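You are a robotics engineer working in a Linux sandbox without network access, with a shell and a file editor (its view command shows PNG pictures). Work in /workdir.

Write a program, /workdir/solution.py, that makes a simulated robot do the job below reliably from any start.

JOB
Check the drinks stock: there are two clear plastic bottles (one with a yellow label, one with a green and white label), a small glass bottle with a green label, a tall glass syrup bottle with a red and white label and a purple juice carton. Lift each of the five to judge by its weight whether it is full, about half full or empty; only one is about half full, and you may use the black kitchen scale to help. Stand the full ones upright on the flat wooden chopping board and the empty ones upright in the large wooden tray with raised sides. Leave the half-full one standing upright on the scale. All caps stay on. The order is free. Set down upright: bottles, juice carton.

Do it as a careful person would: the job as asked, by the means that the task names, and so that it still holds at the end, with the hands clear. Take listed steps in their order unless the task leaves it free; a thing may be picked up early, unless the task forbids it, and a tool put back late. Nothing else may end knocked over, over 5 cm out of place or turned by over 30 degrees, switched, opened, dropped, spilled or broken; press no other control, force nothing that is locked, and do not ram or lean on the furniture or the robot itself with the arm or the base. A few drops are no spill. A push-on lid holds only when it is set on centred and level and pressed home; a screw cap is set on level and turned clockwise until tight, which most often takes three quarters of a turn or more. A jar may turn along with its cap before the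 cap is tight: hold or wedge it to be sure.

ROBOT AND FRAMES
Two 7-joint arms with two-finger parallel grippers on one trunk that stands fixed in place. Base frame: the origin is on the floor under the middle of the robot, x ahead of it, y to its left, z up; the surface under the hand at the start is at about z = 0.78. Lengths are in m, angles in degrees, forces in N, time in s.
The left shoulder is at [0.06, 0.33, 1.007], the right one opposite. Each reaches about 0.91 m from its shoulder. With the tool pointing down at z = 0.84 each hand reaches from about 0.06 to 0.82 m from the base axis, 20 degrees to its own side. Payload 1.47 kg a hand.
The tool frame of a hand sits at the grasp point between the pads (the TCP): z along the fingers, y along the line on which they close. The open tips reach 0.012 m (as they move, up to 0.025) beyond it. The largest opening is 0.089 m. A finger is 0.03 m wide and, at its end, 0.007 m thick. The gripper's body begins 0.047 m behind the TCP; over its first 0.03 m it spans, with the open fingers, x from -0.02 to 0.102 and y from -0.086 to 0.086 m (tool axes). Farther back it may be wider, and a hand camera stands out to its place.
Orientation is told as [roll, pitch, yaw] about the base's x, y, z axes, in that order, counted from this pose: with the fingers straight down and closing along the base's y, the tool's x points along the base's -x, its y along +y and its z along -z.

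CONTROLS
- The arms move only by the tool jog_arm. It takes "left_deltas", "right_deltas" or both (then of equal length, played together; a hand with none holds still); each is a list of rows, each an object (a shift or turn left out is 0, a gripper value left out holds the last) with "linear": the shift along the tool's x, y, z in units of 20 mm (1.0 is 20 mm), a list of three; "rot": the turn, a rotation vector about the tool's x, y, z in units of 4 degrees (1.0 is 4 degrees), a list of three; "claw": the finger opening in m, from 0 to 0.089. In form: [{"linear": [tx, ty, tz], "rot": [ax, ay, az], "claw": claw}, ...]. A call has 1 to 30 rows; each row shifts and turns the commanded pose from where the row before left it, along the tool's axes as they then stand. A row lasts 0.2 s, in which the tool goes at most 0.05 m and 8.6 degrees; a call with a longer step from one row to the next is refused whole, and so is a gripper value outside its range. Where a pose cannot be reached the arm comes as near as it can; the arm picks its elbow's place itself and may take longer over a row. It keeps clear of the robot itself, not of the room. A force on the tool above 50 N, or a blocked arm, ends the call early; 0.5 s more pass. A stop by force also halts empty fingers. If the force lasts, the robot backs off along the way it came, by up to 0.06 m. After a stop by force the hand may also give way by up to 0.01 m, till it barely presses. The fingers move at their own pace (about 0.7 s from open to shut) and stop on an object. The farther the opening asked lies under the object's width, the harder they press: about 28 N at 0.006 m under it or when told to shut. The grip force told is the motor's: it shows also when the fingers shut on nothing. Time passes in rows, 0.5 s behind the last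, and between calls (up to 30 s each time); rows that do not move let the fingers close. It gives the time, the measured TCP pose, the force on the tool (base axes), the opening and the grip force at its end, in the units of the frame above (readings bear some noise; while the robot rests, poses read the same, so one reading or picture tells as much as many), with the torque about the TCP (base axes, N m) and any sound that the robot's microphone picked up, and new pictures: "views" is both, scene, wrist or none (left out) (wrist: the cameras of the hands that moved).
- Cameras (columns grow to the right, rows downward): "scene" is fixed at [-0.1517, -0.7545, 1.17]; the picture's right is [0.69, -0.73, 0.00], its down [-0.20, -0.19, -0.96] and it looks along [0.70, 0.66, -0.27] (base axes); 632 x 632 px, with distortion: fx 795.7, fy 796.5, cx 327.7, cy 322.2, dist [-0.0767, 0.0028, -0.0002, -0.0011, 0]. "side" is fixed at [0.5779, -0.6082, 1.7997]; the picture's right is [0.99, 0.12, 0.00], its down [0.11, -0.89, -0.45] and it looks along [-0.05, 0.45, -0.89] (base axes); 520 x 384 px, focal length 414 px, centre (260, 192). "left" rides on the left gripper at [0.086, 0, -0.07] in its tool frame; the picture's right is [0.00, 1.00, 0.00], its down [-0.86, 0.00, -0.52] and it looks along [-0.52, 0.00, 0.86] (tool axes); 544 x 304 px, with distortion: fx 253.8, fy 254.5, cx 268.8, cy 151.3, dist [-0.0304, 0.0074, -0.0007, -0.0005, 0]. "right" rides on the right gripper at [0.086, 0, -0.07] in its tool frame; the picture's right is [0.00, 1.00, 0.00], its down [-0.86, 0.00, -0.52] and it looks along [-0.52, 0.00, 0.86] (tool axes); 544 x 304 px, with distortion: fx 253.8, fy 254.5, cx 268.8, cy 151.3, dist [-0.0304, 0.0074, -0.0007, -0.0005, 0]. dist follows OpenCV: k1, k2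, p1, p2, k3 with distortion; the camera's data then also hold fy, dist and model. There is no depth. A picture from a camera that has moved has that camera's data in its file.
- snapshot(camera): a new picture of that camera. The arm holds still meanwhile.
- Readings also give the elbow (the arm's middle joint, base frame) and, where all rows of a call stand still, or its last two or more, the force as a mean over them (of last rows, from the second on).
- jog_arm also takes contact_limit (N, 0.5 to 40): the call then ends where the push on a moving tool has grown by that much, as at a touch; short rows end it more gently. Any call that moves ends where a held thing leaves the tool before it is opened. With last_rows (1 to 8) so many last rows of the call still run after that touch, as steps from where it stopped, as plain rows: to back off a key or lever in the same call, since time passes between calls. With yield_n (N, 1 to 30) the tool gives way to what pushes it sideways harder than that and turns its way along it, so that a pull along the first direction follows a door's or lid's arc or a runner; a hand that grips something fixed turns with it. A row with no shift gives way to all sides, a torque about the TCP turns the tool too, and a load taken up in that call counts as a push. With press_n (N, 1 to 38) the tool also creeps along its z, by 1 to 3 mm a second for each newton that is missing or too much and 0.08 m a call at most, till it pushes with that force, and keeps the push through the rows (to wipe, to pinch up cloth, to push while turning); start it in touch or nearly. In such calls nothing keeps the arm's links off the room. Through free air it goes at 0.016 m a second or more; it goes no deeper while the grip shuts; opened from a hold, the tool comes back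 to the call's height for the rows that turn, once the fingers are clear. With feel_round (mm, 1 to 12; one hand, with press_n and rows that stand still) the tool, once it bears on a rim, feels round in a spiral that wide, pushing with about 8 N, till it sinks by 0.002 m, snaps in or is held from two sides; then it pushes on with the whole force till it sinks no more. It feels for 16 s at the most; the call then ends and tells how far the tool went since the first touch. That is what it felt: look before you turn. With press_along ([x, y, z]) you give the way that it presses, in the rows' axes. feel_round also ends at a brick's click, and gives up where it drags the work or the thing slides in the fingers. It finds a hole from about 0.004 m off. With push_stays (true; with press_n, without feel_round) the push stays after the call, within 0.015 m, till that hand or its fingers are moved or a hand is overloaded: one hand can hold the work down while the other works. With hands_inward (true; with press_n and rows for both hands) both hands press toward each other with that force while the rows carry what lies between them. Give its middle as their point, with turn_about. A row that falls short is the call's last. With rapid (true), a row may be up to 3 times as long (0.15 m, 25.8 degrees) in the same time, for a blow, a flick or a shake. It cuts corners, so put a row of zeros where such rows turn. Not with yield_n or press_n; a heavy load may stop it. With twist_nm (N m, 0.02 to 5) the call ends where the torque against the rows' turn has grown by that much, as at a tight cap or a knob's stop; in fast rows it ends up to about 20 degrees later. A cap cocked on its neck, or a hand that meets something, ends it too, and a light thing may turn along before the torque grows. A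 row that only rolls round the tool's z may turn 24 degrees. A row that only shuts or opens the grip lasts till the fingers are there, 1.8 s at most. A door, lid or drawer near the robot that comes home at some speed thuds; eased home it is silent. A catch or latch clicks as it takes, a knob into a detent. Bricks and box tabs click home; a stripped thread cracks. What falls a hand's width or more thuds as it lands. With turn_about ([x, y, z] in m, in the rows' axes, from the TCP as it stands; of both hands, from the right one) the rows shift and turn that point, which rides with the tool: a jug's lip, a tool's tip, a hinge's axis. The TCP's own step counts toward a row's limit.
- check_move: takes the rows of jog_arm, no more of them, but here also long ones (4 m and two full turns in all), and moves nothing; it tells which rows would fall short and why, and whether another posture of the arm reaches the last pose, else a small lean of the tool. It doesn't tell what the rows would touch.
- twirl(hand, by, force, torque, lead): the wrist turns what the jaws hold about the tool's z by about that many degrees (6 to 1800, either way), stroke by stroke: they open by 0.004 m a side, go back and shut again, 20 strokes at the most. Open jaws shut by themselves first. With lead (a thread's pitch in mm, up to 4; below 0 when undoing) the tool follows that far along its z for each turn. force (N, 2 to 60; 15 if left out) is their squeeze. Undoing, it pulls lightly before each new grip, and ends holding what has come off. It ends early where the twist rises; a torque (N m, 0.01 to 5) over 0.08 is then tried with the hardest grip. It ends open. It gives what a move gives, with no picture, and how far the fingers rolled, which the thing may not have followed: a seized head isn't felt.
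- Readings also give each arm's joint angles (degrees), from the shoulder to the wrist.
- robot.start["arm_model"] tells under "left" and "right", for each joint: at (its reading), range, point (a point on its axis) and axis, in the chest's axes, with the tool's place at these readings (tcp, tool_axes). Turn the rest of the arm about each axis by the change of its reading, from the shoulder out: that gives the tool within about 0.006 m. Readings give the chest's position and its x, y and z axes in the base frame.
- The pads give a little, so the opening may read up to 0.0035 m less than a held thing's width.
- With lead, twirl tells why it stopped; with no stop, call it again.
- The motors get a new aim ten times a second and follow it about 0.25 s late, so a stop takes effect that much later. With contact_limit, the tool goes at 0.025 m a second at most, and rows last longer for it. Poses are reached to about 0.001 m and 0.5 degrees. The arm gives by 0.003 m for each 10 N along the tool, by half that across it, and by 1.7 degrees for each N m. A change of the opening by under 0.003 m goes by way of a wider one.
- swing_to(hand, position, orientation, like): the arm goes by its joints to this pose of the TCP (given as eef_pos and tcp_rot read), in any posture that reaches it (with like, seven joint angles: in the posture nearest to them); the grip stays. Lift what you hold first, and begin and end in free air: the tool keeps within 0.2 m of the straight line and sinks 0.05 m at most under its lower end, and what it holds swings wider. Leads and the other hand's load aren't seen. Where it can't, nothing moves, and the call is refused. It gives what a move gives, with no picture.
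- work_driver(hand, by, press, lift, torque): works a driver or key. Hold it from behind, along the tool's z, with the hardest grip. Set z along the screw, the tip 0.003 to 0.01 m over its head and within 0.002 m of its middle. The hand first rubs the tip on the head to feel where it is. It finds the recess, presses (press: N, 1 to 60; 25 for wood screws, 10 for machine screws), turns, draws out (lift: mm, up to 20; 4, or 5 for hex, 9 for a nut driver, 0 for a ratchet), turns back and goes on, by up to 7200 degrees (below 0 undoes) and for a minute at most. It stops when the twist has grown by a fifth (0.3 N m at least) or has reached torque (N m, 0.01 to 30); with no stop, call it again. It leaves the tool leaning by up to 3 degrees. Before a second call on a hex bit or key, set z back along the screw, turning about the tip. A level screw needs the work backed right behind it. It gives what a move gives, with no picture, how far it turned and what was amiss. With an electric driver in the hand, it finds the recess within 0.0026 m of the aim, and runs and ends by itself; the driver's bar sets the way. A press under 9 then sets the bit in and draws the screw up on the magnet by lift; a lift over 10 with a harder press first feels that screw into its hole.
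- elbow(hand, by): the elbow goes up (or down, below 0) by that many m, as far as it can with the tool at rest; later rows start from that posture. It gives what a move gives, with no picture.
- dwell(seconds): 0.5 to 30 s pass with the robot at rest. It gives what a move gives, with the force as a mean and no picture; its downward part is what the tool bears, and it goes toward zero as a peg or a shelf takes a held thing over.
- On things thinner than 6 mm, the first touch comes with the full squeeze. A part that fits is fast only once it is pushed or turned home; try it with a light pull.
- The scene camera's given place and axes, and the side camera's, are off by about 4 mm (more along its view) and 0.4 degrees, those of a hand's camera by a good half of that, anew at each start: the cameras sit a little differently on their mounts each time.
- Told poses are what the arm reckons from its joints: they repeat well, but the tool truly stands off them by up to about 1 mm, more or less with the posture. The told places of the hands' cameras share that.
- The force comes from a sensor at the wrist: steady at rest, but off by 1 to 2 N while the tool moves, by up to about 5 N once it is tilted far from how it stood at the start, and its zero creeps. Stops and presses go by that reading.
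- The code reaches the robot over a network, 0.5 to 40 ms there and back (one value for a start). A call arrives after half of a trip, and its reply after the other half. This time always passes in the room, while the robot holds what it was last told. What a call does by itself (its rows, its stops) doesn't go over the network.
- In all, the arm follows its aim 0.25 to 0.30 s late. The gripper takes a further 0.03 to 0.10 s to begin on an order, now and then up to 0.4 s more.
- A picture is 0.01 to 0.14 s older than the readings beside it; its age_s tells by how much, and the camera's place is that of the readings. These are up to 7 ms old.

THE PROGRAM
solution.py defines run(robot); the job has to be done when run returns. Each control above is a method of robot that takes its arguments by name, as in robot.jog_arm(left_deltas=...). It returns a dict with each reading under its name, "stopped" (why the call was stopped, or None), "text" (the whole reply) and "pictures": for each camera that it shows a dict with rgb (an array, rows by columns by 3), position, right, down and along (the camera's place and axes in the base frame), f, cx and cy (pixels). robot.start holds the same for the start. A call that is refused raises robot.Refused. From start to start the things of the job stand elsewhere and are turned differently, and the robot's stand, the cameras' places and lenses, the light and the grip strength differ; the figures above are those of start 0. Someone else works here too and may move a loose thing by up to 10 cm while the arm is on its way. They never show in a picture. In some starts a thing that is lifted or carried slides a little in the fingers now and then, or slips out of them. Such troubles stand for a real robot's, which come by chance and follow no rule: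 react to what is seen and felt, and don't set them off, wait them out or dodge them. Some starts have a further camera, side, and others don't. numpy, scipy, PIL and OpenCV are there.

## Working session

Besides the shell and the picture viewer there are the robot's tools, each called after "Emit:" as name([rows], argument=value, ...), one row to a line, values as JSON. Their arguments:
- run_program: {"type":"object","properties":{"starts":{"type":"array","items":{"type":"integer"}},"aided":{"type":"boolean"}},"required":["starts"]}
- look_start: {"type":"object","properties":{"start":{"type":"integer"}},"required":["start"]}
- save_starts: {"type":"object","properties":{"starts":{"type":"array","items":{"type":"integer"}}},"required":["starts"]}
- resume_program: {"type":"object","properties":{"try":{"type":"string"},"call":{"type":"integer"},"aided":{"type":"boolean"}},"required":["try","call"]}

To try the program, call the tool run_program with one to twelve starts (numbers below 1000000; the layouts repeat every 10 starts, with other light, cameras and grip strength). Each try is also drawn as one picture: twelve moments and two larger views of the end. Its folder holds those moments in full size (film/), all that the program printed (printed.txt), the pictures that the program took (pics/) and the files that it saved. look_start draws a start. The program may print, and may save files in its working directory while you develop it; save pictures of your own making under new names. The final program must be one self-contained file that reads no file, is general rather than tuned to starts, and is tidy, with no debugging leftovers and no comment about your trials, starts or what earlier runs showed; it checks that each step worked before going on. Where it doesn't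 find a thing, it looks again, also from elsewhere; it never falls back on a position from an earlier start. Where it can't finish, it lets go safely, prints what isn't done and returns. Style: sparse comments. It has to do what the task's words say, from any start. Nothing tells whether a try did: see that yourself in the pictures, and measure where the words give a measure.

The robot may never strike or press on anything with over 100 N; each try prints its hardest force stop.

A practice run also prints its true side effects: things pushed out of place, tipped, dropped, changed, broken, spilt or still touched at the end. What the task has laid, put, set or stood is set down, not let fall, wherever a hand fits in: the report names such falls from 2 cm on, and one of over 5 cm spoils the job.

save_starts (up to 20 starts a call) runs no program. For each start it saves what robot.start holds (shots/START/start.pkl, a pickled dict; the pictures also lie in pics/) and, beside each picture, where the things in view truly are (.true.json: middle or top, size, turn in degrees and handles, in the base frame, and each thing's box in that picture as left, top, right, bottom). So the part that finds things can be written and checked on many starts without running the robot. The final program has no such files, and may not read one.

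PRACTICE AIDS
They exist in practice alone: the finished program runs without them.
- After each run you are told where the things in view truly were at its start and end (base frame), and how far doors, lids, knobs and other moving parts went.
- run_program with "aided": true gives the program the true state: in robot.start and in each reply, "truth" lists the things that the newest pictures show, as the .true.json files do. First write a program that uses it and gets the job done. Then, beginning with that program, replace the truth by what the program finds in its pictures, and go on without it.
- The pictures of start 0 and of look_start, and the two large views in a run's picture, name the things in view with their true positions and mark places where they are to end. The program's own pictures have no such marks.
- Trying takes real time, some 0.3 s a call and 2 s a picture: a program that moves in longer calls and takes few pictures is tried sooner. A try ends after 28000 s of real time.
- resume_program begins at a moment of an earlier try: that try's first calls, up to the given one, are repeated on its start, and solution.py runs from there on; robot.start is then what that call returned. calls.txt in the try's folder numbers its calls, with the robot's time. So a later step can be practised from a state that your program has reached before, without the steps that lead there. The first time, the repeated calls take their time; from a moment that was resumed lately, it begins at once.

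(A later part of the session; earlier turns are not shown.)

```bash
cd /workdir; cat > summ.py <<'E'
import json,glob,pickle,sys
import numpy as np
def truth(s):
    out={}
    for f in sorted(glob.glob(f'shots/{s}/pics/*.true.json')):
        for t in json.load(open(f))['things']:
            n=t['name']
            if n=='lid': n='lid%s'%t['centre'][:2]
            out.setdefault(n,t)
    return out
if __name__=='__main__':
  for s in map(int,sys.argv[1:]):
    d=pickle.load(open(f'shots/{s}/start.pkl','rb'))
    print('== start',s,list(d['pictures']),d['left_eef_pos'],d['right_eef_pos'],d['left_tcp_rot'],d['right_tcp_rot'],d['chest position'])
    for c,p in d['pictures'].items(): print('   cam',c,p['position'],p['along'],p['f'],p['rgb'].shape)
    for n,t in sorted(truth(s).items()):
        print('   ',n,t.get('centre',t.get('top')),t.get('size'),t.get('yaw'),t.get('foot_top_z'))
E
python3 summ.py 0 1 2 3 4 5 6 7 8 9 10 11
```

```text
== start 0 ['scene', 'right', 'left', 'side'] [0.379, 0.0978, 1.0855] [0.3629, -0.1473, 1.1606] [0.1, -0.1, -0.1] [0.0, 0.0, 0.0] [-0.0, -0.0, 1.007]
   cam scene [-0.1517 -0.7545  1.17  ] [ 0.6983  0.6631 -0.2694] 795.7 (632, 632, 3)
   cam right [ 0.2773 -0.1462  1.2306] [ 5.166e-01 -1.000e-04 -8.562e-01] 253.8 (304, 544, 3)
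   cam left [0.2937 0.0982 1.1555] [ 0.5176  0.0009 -0.8556] 253.8 (304, 544, 3)
   cam side [ 0.5779 -0.6082  1.7997] [-0.054   0.4481 -0.8924] 413.8 (384, 520, 3)
    amber soda bottle [0.61, 0.0, 0.862] [0.054, 0.054, 0.165] -90.0 [0.78, 0.945]
    board [0.404, 0.301, 0.796] [0.258, 0.198] 3.0 None
    grenadine bottle [0.821, -0.098, 0.929] [0.072, 0.072, 0.298] 98.0 [0.78, 1.078]
    juice carton [0.648, -0.095, 0.896] [0.069, 0.069, 0.233] 41.0 [0.78, 1.013]
    kitchen scale [0.42, 0.03, 0.789] [0.17, 0.22, 0.018] -90.0 [0.78, 0.798]
    kitchen scale pan [0.438, 0.03, 0.798] [0.146, 0.14] -90.0 None
    kitchen scale tare button [0.334, -0.025, 0.799] None None None
    lemonade bottle [0.55, -0.11, 0.896] [0.066, 0.066, 0.233] -90.0 [0.78, 1.013]
    lid[0.401, -0.114] [0.401, -0.114, 0.99] [0.032, 0.032, 0.013] 114.0 [0.983, 0.996]
    lid[0.55, -0.11] [0.55, -0.11, 1.008] [0.032, 0.032, 0.016] -90.0 [1.0, 1.016]
    lid[0.648, -0.095] [0.648, -0.095, 1.011] [0.027, 0.027, 0.011] 41.0 [1.005, 1.016]
    right table drawer [0.507, -0.01, 0.679] None None None
    soda water bottle [0.401, -0.114, 0.886] [0.064, 0.064, 0.213] 114.0 [0.78, 0.993]
    tray [0.545, -0.33, 0.789] [0.428, 0.278] 0.0 None
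    wooden board [0.404, 0.301, 0.788] [0.28, 0.22, 0.016] 3.0 [0.78, 0.796]
    wooden tray [0.545, -0.33, 0.811] [0.46, 0.31, 0.062] 0.0 [0.78, 0.842]
== start 1 ['scene', 'right', 'left', 'side'] [0.3739, 0.1155, 1.155] [0.4294, -0.1733, 1.078] [0.0, 0.0, -0.2] [0.1, 0.0, -0.1] [-0.0001, 0.0001, 1.007]
   cam scene [-0.0943  0.69    1.2863] [ 0.6204 -0.6518 -0.4362] 682.1 (632, 632, 3)
   cam right [ 0.3445 -0.174   1.148 ] [ 5.167e-01  3.000e-04 -8.561e-01] 253.8 (304, 544, 3)
   cam left [0.2883 0.1148 1.2251] [ 0.5164 -0.002  -0.8563] 253.8 (304, 544, 3)
   cam side [0.4305 0.7965 1.5777] [ 0.082  -0.692  -0.7172] 405.5 (384, 520, 3)
    amber soda bottle [0.684, -0.014, 0.862] [0.054, 0.054, 0.165] 84.0 [0.78, 0.945]
    board [0.476, 0.309, 0.796] [0.258, 0.198] 95.0 None
    grenadine bottle [0.851, -0.106, 0.929] [0.072, 0.072, 0.298] -75.0 [0.78, 1.078]
    juice carton [0.842, -0.002, 0.896] [0.069, 0.069, 0.233] 98.0 [0.78, 1.013]
    kitchen scale [0.47, 0.03, 0.789] [0.17, 0.22, 0.018] -90.0 [0.78, 0.798]
    kitchen scale pan [0.488, 0.03, 0.798] [0.146, 0.14] -90.0 None
    kitchen scale tare button [0.384, -0.025, 0.799] None None None
    lemonade bottle [0.6, -0.11, 0.896] [0.066, 0.066, 0.233] -90.0 [0.78, 1.013]
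    lid[0.484, -0.112] [0.484, -0.112, 0.99] [0.032, 0.032, 0.013] 56.0 [0.983, 0.996]
    lid[0.6, -0.11] [0.6, -0.11, 1.008] [0.032, 0.032, 0.016] -90.0 [1.0, 1.016]
    lid[0.851, -0.106] [0.851, -0.106, 1.071] [0.033, 0.033, 0.02] -75.0 [1.061, 1.081]
    right table drawer [0.557, -0.01, 0.679] None None None
    soda water bottle [0.484, -0.112, 0.886] [0.064, 0.064, 0.213] 56.0 [0.78, 0.993]
    tray [0.595, -0.33, 0.789] [0.428, 0.278] 0.0 None
    wooden board [0.476, 0.309, 0.788] [0.28, 0.22, 0.016] 95.0 [0.78, 0.796]
    wooden tray [0.595, -0.33, 0.811] [0.46, 0.31, 0.062] 0.0 [0.78, 0.842]
== start 2 ['scene', 'right', 'left', 'side'] [0.3551, 0.1648, 1.183] [0.3776, -0.104, 1.1014] [0.0, 0.0, 0.0] [-0.1, 0.0, 0.0] [-0.0001, 0.0, 1.0069]
   cam scene [-0.1005 -1.0772  1.4874] [ 0.4901  0.7454 -0.4518] 766.7 (632, 632, 3)
   cam right [ 0.2925 -0.1046  1.1714] [ 0.5171 -0.0011 -0.8559] 253.8 (304, 544, 3)
   cam left [0.2694 0.1641 1.253 ] [ 5.171e-01 -6.000e-04 -8.559e-01] 253.8 (304, 544, 3)
   cam side [ 0.9409 -1.1123  2.2745] [-0.2175  0.5824 -0.7833] 527.5 (384, 520, 3)
    amber soda bottle [0.566, 0.212, 0.862] [0.054, 0.054, 0.165] 75.0 [0.78, 0.945]
    board [0.471, 0.398, 0.796] [0.258, 0.198] -1.0 None
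    grenadine bottle [0.841, 0.035, 0.929] [0.072, 0.072, 0.298] -22.0 [0.78, 1.078]
    juice carton [0.735, -0.039, 0.896] [0.069, 0.069, 0.233] 63.0 [0.78, 1.013]
    kitchen scale [0.47, 0.08, 0.789] [0.17, 0.22, 0.018] -90.0 [0.78, 0.798]
    kitchen scale pan [0.488, 0.08, 0.798] [0.146, 0.14] -90.0 None
    kitchen scale tare button [0.384, 0.025, 0.799] None None None
    lemonade bottle [0.585, -0.055, 0.896] [0.066, 0.066, 0.233] 175.0 [0.78, 1.013]
    lid[0.42, -0.06] [0.42, -0.06, 0.99] [0.032, 0.032, 0.013] -90.0 [0.983, 0.996]
    lid[0.585, -0.055] [0.585, -0.055, 1.008] [0.032, 0.032, 0.016] 175.0 [1.0, 1.016]
    lid[0.735, -0.039] [0.735, -0.039, 1.011] [0.027, 0.027, 0.011] 63.0 [1.005, 1.016]
    soda water bottle [0.42, -0.06, 0.886] [0.064, 0.064, 0.213] -90.0 [0.78, 0.993]
    tray [0.528, -0.303, 0.789] [0.428, 0.278] -177.0 None
    wooden tray [0.528, -0.303, 0.811] [0.46, 0.31, 0.062] -177.0 [0.78, 0.842]
== start 3 ['scene', 'right', 'left', 'side'] [0.3605, 0.152, 1.1327] [0.4267, -0.1791, 1.0783] [0.0, 0.0, -0.1] [0.0, 0.0, 0.0] [0.0002, -0.0, 1.0071]
   cam scene [-0.0172 -0.0063  1.5136] [ 0.7494 -0.0558 -0.6598] 364.8 (632, 632, 3)
   cam right [ 0.341  -0.1777  1.1481] [ 0.5166 -0.0009 -0.8563] 253.8 (304, 544, 3)
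   cam left [0.2756 0.153  1.2025] [ 0.516  -0.001  -0.8565] 253.8 (304, 544, 3)
   cam side [0.6294 0.7918 1.5998] [-0.0725 -0.6931 -0.7172] 441.5 (384, 520, 3)
    amber soda bottle [0.687, -0.009, 0.862] [0.054, 0.054, 0.165] 98.0 [0.78, 0.945]
    board [0.459, 0.297, 0.796] [0.258, 0.198] 103.0 None
    grenadine bottle [0.842, -0.046, 0.929] [0.072, 0.072, 0.298] 69.0 [0.78, 1.078]
    juice carton [0.692, -0.115, 0.896] [0.069, 0.069, 0.233] -14.0 [0.78, 1.013]
    kitchen scale [0.47, 0.03, 0.789] [0.17, 0.22, 0.018] -90.0 [0.78, 0.798]
    kitchen scale pan [0.488, 0.03, 0.798] [0.146, 0.14] -90.0 None
    kitchen scale tare button [0.384, -0.025, 0.799] None None None
    lemonade bottle [0.6, -0.11, 0.896] [0.066, 0.066, 0.233] -90.0 [0.78, 1.013]
    lid[0.47, -0.119] [0.47, -0.119, 0.99] [0.032, 0.032, 0.013] -92.0 [0.983, 0.996]
    lid[0.6, -0.11] [0.6, -0.11, 1.008] [0.032, 0.032, 0.016] -90.0 [1.0, 1.016]
    lid[0.692, -0.115] [0.692, -0.115, 1.011] [0.027, 0.027, 0.011] -14.0 [1.005, 1.016]
    lid[0.842, -0.046] [0.842, -0.046, 1.071] [0.033, 0.033, 0.02] 69.0 [1.061, 1.081]
    soda water bottle [0.47, -0.119, 0.886] [0.064, 0.064, 0.213] -92.0 [0.78, 0.993]
    tray [0.576, -0.365, 0.789] [0.428, 0.278] 7.0 None
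    wooden board [0.459, 0.297, 0.788] [0.28, 0.22, 0.016] 103.0 [0.78, 0.796]
    wooden tray [0.576, -0.365, 0.811] [0.46, 0.31, 0.062] 7.0 [0.78, 0.842]
== start 4 ['scene', 'right', 'left', 'side'] [0.3828, 0.0834, 1.1068] [0.3431, -0.1884, 1.1647] [0.0, -0.1, 0.1] [0.0, 0.0, 0.0] [-0.0002, 0.0001, 1.0071]
   cam scene [ 0.1235 -0.9341  1.2341] [ 0.4044  0.8543 -0.3265] 650.9 (632, 632, 3)
   cam right [ 0.2581 -0.1895  1.2344] [ 5.179e-01 -4.000e-04 -8.555e-01] 253.8 (304, 544, 3)
   cam left [0.297  0.0826 1.1763] [ 5.185e-01  8.000e-04 -8.551e-01] 253.8 (304, 544, 3)
   cam side [ 0.4039 -0.7266  1.7262] [ 0.1302  0.5858 -0.7999] 521.8 (384, 520, 3)
    amber soda bottle [0.738, -0.05, 0.862] [0.054, 0.054, 0.165] 113.0 [0.78, 0.945]
    board [0.456, 0.255, 0.796] [0.258, 0.198] -80.0 None
    grenadine bottle [0.863, -0.116, 0.929] [0.072, 0.072, 0.298] 169.0 [0.78, 1.078]
    juice carton [0.756, -0.16, 0.896] [0.069, 0.069, 0.233] -32.0 [0.78, 1.013]
    kitchen scale [0.47, -0.02, 0.789] [0.17, 0.22, 0.018] -90.0 [0.78, 0.798]
    kitchen scale pan [0.488, -0.02, 0.798] [0.146, 0.14] -90.0 None
    kitchen scale tare button [0.384, -0.075, 0.799] None None None
    lemonade bottle [0.54, -0.161, 0.896] [0.066, 0.066, 0.233] 68.0 [0.78, 1.013]
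    lid[0.443, -0.175] [0.443, -0.175, 0.99] [0.032, 0.032, 0.013] -9.0 [0.983, 0.996]
    lid[0.54, -0.161] [0.54, -0.161, 1.008] [0.032, 0.032, 0.016] 68.0 [1.0, 1.016]
    lid[0.756, -0.16] [0.756, -0.16, 1.011] [0.027, 0.027, 0.011] -33.0 [1.005, 1.016]
    soda water bottle [0.443, -0.175, 0.886] [0.064, 0.064, 0.213] -9.0 [0.78, 0.993]
    tray [0.553, -0.387, 0.789] [0.428, 0.278] 0.0 None
    wooden board [0.456, 0.255, 0.788] [0.28, 0.22, 0.016] -80.0 [0.78, 0.796]
== start 5 ['scene', 'right', 'left', 'side'] [0.3613, 0.1498, 1.1564] [0.3514, -0.1728, 1.1558] [0.0, 0.0, -0.1] [0.0, 0.0, 0.0] [0.0001, 0.0, 1.0069]
   cam scene [ 0.5476 -0.9488  1.3887] [-0.0644  0.8482 -0.5257] 624.7 (632, 632, 3)
   cam right [ 0.2658 -0.1715  1.2255] [ 0.5174  0.0013 -0.8558] 253.8 (304, 544, 3)
   cam left [0.2765 0.1505 1.2262] [ 5.173e-01  7.000e-04 -8.558e-01] 253.8 (304, 544, 3)
   cam side [ 0.0893 -0.6181  1.7234] [ 0.3227  0.5286 -0.7851] 525.0 (384, 520, 3)
    amber soda bottle [0.678, -0.008, 0.862] [0.054, 0.054, 0.165] -61.0 [0.78, 0.945]
    board [0.428, 0.343, 0.796] [0.258, 0.198] 77.0 None
    grenadine bottle [0.774, -0.006, 0.929] [0.072, 0.072, 0.298] 72.0 [0.78, 1.078]
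    juice carton [0.701, -0.108, 0.896] [0.069, 0.069, 0.233] -2.0 [0.78, 1.013]
    kitchen scale [0.42, 0.03, 0.789] [0.17, 0.22, 0.018] -90.0 [0.78, 0.798]
    kitchen scale pan [0.438, 0.03, 0.798] [0.146, 0.14] -90.0 None
    kitchen scale tare button [0.334, -0.025, 0.799] None None None
    lemonade bottle [0.505, -0.115, 0.896] [0.066, 0.066, 0.233] 73.0 [0.78, 1.013]
    lid[0.392, -0.112] [0.392, -0.112, 0.99] [0.032, 0.032, 0.013] -43.0 [0.983, 0.996]
    lid[0.505, -0.115] [0.505, -0.115, 1.008] [0.032, 0.032, 0.016] 73.0 [1.0, 1.016]
    lid[0.701, -0.108] [0.701, -0.108, 1.011] [0.027, 0.027, 0.011] -2.0 [1.005, 1.016]
    lid[0.774, -0.006] [0.774, -0.006, 1.071] [0.033, 0.033, 0.02] 72.0 [1.061, 1.081]
    soda water bottle [0.392, -0.112, 0.886] [0.064, 0.064, 0.213] -43.0 [0.78, 0.993]
    tray [0.545, -0.33, 0.789] [0.428, 0.278] 0.0 None
    wooden board [0.428, 0.343, 0.788] [0.28, 0.22, 0.016] 77.0 [0.78, 0.796]
    wooden tray [0.545, -0.33, 0.811] [0.46, 0.31, 0.062] 0.0 [0.78, 0.842]
== start 6 ['scene', 'right', 'left', 'side'] [0.3459, 0.1844, 1.1517] [0.3557, -0.1624, 1.1608] [-0.1, 0.0, 0.0] [0.0, 0.0, 0.2] [0.0001, 0.0001, 1.0071]
   cam scene [0.1129 0.9042 1.1948] [ 0.3226 -0.8859 -0.3334] 661.7 (632, 632, 3)
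   cam right [ 0.2693 -0.1618  1.2305] [ 5.191e-01  5.000e-04 -8.547e-01] 253.8 (304, 544, 3)
   cam left [0.2601 0.1853 1.2215] [ 0.5181 -0.002  -0.8553] 253.8 (304, 544, 3)
   cam side [ 0.6269 -1.1006  1.7226] [-0.0781  0.7717 -0.6312] 527.5 (384, 520, 3)
    amber soda bottle [0.701, 0.043, 0.862] [0.054, 0.054, 0.165] -122.0 [0.78, 0.945]
    board [0.42, 0.33, 0.796] [0.258, 0.198] -90.0 None
    grenadine bottle [0.804, -0.052, 0.929] [0.072, 0.072, 0.298] -31.0 [0.78, 1.078]
    juice carton [0.69, -0.05, 0.896] [0.069, 0.069, 0.233] -90.0 [0.78, 1.013]
    kitchen scale [0.42, 0.08, 0.789] [0.17, 0.22, 0.018] -90.0 [0.78, 0.798]
    kitchen scale pan [0.438, 0.08, 0.798] [0.146, 0.14] -90.0 None
    kitchen scale tare button [0.334, 0.025, 0.799] None None None
    lemonade bottle [0.595, -0.048, 0.896] [0.066, 0.066, 0.233] -45.0 [0.78, 1.013]
    lid[0.424, -0.068] [0.424, -0.068, 0.99] [0.032, 0.032, 0.013] -126.0 [0.983, 0.996]
    lid[0.595, -0.048] [0.595, -0.048, 1.008] [0.032, 0.032, 0.016] -45.0 [1.0, 1.016]
    lid[0.69, -0.05] [0.69, -0.05, 1.011] [0.027, 0.027, 0.011] -90.0 [1.005, 1.016]
    soda water bottle [0.424, -0.068, 0.886] [0.064, 0.064, 0.213] -126.0 [0.78, 0.993]
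    tray [0.545, -0.28, 0.789] [0.428, 0.278] 0.0 None
    wooden board [0.42, 0.33, 0.788] [0.28, 0.22, 0.016] -90.0 [0.78, 0.796]
    wooden tray [0.545, -0.28, 0.811] [0.46, 0.31, 0.062] 0.0 [0.78, 0.842]
== start 7 ['scene', 'right', 'left', 'side'] [0.3651, 0.1438, 1.1221] [0.3309, -0.2098, 1.1668] [0.0, -0.1, 0.0] [-0.1, 0.1, 0.0] [0.0001, 0.0, 1.007]
   cam scene [0.0929 0.881  1.3545] [ 0.3186 -0.7975 -0.5124] 658.8 (632, 632, 3)
   cam right [ 0.2448 -0.2113  1.2366] [ 0.5153 -0.0015 -0.8569] 253.8 (304, 544, 3)
   cam left [0.2784 0.1433 1.1918] [ 5.179e-01  1.000e-04 -8.555e-01] 253.8 (304, 544, 3)
   cam side [0.848  0.4962 1.8155] [-0.3434 -0.4817 -0.8062] 489.5 (384, 520, 3)
    amber soda bottle [0.588, -0.012, 0.862] [0.054, 0.054, 0.165] 30.0 [0.78, 0.945]
    board [0.406, 0.32, 0.796] [0.258, 0.198] -80.0 None
    grenadine bottle [0.811, -0.095, 0.929] [0.072, 0.072, 0.298] 124.0 [0.78, 1.078]
    juice carton [0.679, -0.025, 0.896] [0.069, 0.069, 0.233] -173.0 [0.78, 1.013]
    kitchen scale [0.42, 0.03, 0.789] [0.17, 0.22, 0.018] -90.0 [0.78, 0.798]
    kitchen scale pan [0.438, 0.03, 0.798] [0.146, 0.14] -90.0 None
    kitchen scale tare button [0.334, -0.025, 0.799] None None None
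    lemonade bottle [0.534, -0.117, 0.896] [0.066, 0.066, 0.233] 178.0 [0.78, 1.013]
    lid[0.347, -0.131] [0.347, -0.131, 0.99] [0.032, 0.032, 0.013] 0.0 [0.983, 0.996]
    lid[0.534, -0.117] [0.534, -0.117, 1.008] [0.032, 0.032, 0.016] 178.0 [1.0, 1.016]
    lid[0.679, -0.025] [0.679, -0.025, 1.011] [0.027, 0.027, 0.011] -173.0 [1.005, 1.016]
    soda water bottle [0.347, -0.131, 0.886] [0.064, 0.064, 0.213] 0.0 [0.78, 0.993]
    tray [0.545, -0.33, 0.789] [0.428, 0.278] 0.0 None
    wooden board [0.406, 0.32, 0.788] [0.28, 0.22, 0.016] -80.0 [0.78, 0.796]
    wooden tray [0.545, -0.33, 0.811] [0.46, 0.31, 0.062] 0.0 [0.78, 0.842]
== start 8 ['scene', 'right', 'left', 'side'] [0.3723, 0.1215, 1.1627] [0.3793, -0.2647, 1.1074] [0.0, 0.0, 0.0] [0.0, 0.1, 0.0] [0.0001, -0.0, 1.007]
   cam scene [0.2196 0.9285 1.1444] [ 0.2152 -0.9415 -0.2592] 707.0 (632, 632, 3)
   cam right [ 0.2938 -0.2653  1.1773] [ 5.151e-01 -4.000e-04 -8.572e-01] 253.8 (304, 544, 3)
   cam left [0.286  0.1215 1.2327] [ 5.175e-01 -6.000e-04 -8.557e-01] 253.8 (304, 544, 3)
   cam side [1.0132 0.6056 1.5983] [-0.4953 -0.5981 -0.63  ] 493.4 (384, 520, 3)
    amber soda bottle [0.703, 0.0, 0.862] [0.054, 0.054, 0.165] 169.0 [0.78, 0.945]
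    board [0.42, 0.28, 0.796] [0.258, 0.198] -90.0 None
    grenadine bottle [0.773, -0.15, 0.929] [0.072, 0.072, 0.298] 98.0 [0.78, 1.078]
    juice carton [0.652, -0.125, 0.896] [0.069, 0.069, 0.233] 88.0 [0.78, 1.013]
    kitchen scale [0.42, 0.03, 0.789] [0.17, 0.22, 0.018] -90.0 [0.78, 0.798]
    kitchen scale pan [0.438, 0.03, 0.798] [0.146, 0.14] -90.0 None
    kitchen scale tare button [0.334, -0.025, 0.799] None None None
    lemonade bottle [0.558, -0.113, 0.896] [0.066, 0.066, 0.233] -118.0 [0.78, 1.013]
    lid[0.429, -0.106] [0.429, -0.106, 0.99] [0.032, 0.032, 0.013] 87.0 [0.983, 0.996]
    lid[0.558, -0.113] [0.558, -0.113, 1.008] [0.032, 0.032, 0.016] -118.0 [1.0, 1.016]
    lid[0.652, -0.125] [0.652, -0.125, 1.011] [0.027, 0.027, 0.011] 88.0 [1.005, 1.016]
    lid[0.773, -0.15] [0.773, -0.15, 1.071] [0.033, 0.033, 0.02] 98.0 [1.061, 1.081]
    soda water bottle [0.429, -0.106, 0.886] [0.064, 0.064, 0.213] 87.0 [0.78, 0.993]
    tray [0.568, -0.374, 0.789] [0.428, 0.278] 177.0 None
    wooden board [0.42, 0.28, 0.788] [0.28, 0.22, 0.016] -90.0 [0.78, 0.796]
    wooden tray [0.568, -0.374, 0.811] [0.46, 0.31, 0.062] 177.0 [0.78, 0.842]
== start 9 ['scene', 'right', 'left', 'side'] [0.3739, 0.1168, 1.1207] [0.3728, -0.275, 1.0849] [0.0, 0.1, 0.1] [0.1, 0.1, -0.1] [-0.0001, 0.0002, 1.007]
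   cam scene [-0.0508  0.7889  1.4006] [ 0.4365 -0.726  -0.5314] 636.1 (632, 632, 3)
   cam right [ 0.2881 -0.2749  1.1546] [ 0.5169  0.002  -0.8561] 253.8 (304, 544, 3)
   cam left [0.2888 0.1164 1.191 ] [ 0.5171  0.0013 -0.8559] 253.8 (304, 544, 3)
   cam side [-0.0463 -1.7435  1.305 ] [ 0.3274  0.9225 -0.2046] 527.5 (384, 520, 3)
    amber soda bottle [0.626, -0.051, 0.862] [0.054, 0.054, 0.165] 145.0 [0.78, 0.945]
    board [0.374, 0.289, 0.796] [0.258, 0.198] -81.0 None
    grenadine bottle [0.762, -0.066, 0.929] [0.072, 0.072, 0.298] -112.0 [0.78, 1.078]
    juice carton [0.716, -0.176, 0.896] [0.069, 0.069, 0.233] 93.0 [0.78, 1.013]
    kitchen scale [0.37, -0.02, 0.789] [0.17, 0.22, 0.018] -90.0 [0.78, 0.798]
    kitchen scale pan [0.388, -0.02, 0.798] [0.146, 0.14] -90.0 None
    kitchen scale tare button [0.284, -0.075, 0.799] None None None
    lemonade bottle [0.54, -0.161, 0.896] [0.066, 0.066, 0.233] 75.0 [0.78, 1.013]
    lid[0.282, -0.169] [0.282, -0.169, 0.99] [0.032, 0.032, 0.013] -78.0 [0.983, 0.996]
    lid[0.54, -0.161] [0.54, -0.161, 1.008] [0.032, 0.032, 0.016] 75.0 [1.0, 1.016]
    lid[0.716, -0.176] [0.716, -0.176, 1.011] [0.027, 0.027, 0.011] 93.0 [1.005, 1.016]
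    soda water bottle [0.282, -0.169, 0.886] [0.064, 0.064, 0.213] -78.0 [0.78, 0.993]
    teaspoon [0.673, 0.199, 0.845] [0.146, 0.025, 0.014] -105.0 [0.804, 0.886]
    tray [0.495, -0.38, 0.789] [0.428, 0.278] 0.0 None
    wooden board [0.374, 0.289, 0.788] [0.28, 0.22, 0.016] -81.0 [0.78, 0.796]
    wooden tray [0.495, -0.38, 0.811] [0.46, 0.31, 0.062] 0.0 [0.78, 0.842]
== start 10 ['scene', 'right', 'left', 'side'] [0.3673, 0.1363, 1.1268] [0.3631, -0.1478, 1.1831] [0.0, 0.0, 0.0] [-0.2, 0.1, 0.0] [0.0001, 0.0001, 1.0068]
   cam scene [-3.0000e-04  7.8670e-01  1.2428e+00] [ 0.4393 -0.8033 -0.4022] 640.1 (632, 632, 3)
   cam right [ 0.2765 -0.1468  1.2531] [ 0.5142 -0.0043 -0.8576] 253.8 (304, 544, 3)
   cam left [0.2816 0.1371 1.1967] [ 5.160e-01 -8.000e-04 -8.565e-01] 253.8 (304, 544, 3)
   cam side [0.8309 0.7205 1.5574] [-0.3285 -0.7126 -0.6199] 483.2 (384, 520, 3)
    amber soda bottle [0.61, 0.0, 0.862] [0.054, 0.054, 0.165] -90.0 [0.78, 0.945]
    board [0.404, 0.301, 0.796] [0.258, 0.198] 3.0 None
    grenadine bottle [0.821, -0.098, 0.929] [0.072, 0.072, 0.298] 98.0 [0.78, 1.078]
    juice carton [0.648, -0.095, 0.896] [0.069, 0.069, 0.233] 41.0 [0.78, 1.013]
    kitchen scale [0.42, 0.03, 0.789] [0.17, 0.22, 0.018] -90.0 [0.78, 0.798]
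    kitchen scale pan [0.438, 0.03, 0.798] [0.146, 0.14] -90.0 None
    kitchen scale tare button [0.334, -0.025, 0.799] None None None
    lemonade bottle [0.55, -0.11, 0.896] [0.066, 0.066, 0.233] -90.0 [0.78, 1.013]
    lid[0.401, -0.114] [0.401, -0.114, 0.99] [0.032, 0.032, 0.013] 114.0 [0.983, 0.996]
    lid[0.55, -0.11] [0.55, -0.11, 1.008] [0.032, 0.032, 0.016] -90.0 [1.0, 1.016]
    lid[0.648, -0.095] [0.648, -0.095, 1.011] [0.027, 0.027, 0.011] 41.0 [1.005, 1.016]
    soda water bottle [0.401, -0.114, 0.886] [0.064, 0.064, 0.213] 114.0 [0.78, 0.993]
    tray [0.545, -0.33, 0.789] [0.428, 0.278] 0.0 None
    wooden board [0.404, 0.301, 0.788] [0.28, 0.22, 0.016] 3.0 [0.78, 0.796]
== start 11 ['scene', 'right', 'left', 'side'] [0.3751, 0.1115, 1.1164] [0.3657, -0.14, 1.108] [0.0, 0.0, -0.1] [0.0, 0.0, 0.0] [-0.0001, 0.0, 1.007]
   cam scene [-0.0811 -1.5951  1.3936] [ 0.3954  0.8797 -0.264 ] 795.7 (632, 632, 3)
   cam right [ 0.279  -0.1405  1.1779] [ 0.5161 -0.0014 -0.8566] 253.8 (304, 544, 3)
   cam left [0.2887 0.1117 1.1865] [ 0.5165 -0.0009 -0.8564] 253.8 (304, 544, 3)
   cam side [0.4137 0.8381 1.5107] [ 0.0981 -0.7449 -0.6599] 408.0 (384, 520, 3)
    amber soda bottle [0.684, -0.014, 0.862] [0.054, 0.054, 0.165] 84.0 [0.78, 0.945]
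    board [0.476, 0.309, 0.796] [0.258, 0.198] 95.0 None
    grenadine bottle [0.851, -0.106, 0.929] [0.072, 0.072, 0.298] -75.0 [0.78, 1.078]
    juice carton [0.842, -0.002, 0.896] [0.069, 0.069, 0.233] 98.0 [0.78, 1.013]
    kitchen scale [0.47, 0.03, 0.789] [0.17, 0.22, 0.018] -90.0 [0.78, 0.798]
    kitchen scale pan [0.488, 0.03, 0.798] [0.146, 0.14] -90.0 None
    kitchen scale tare button [0.384, -0.025, 0.799] None None None
    lemonade bottle [0.6, -0.11, 0.896] [0.066, 0.066, 0.233] -90.0 [0.78, 1.013]
    lid[0.484, -0.112] [0.484, -0.112, 0.99] [0.032, 0.032, 0.013] 56.0 [0.983, 0.996]
    lid[0.6, -0.11] [0.6, -0.11, 1.008] [0.032, 0.032, 0.016] -90.0 [1.0, 1.016]
    soda water bottle [0.484, -0.112, 0.886] [0.064, 0.064, 0.213] 56.0 [0.78, 0.993]
    tray [0.595, -0.33, 0.789] [0.428, 0.278] 0.0 None
    wooden board [0.476, 0.309, 0.788] [0.28, 0.22, 0.016] 95.0 [0.78, 0.796]
    wooden tray [0.595, -0.33, 0.811] [0.46, 0.31, 0.062] 0.0 [0.78, 0.842]
```

```bash
cd /workdir; mkdir -p v; cat > mont.py <<'E'
import pickle,sys,numpy as np,cv2
def m(s):
    d=pickle.load(open(f'shots/{s}/start.pkl','rb'))
    P=d['pictures']
    W=np.zeros((700,1800,3),np.uint8)
    a=P['scene']['rgb'];W[:min(700,a.shape[0]),:min(700,a.shape[1])]=a[:700,:700]
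    a=P['left']['rgb'];W[:a.shape[0],680:680+a.shape[1]]=a
    a=P['right']['rgb'];W[350:350+a.shape[0],680:680+a.shape[1]]=a
    if 'side' in P:
        a=P['side']['rgb'];W[:a.shape[0],1260:1260+a.shape[1]]=a
    return W
for s in range(20):
    cv2.imwrite(f'v/m{s}.png',m(s)[:,:,::-1])
for s in range(0,20,2):
    cv2.imwrite(f'v/mm{s}.png',np.vstack([m(s),m(s+1)])[:,:,::-1])
E
python3 mont.py
```

```text
(no output)
```

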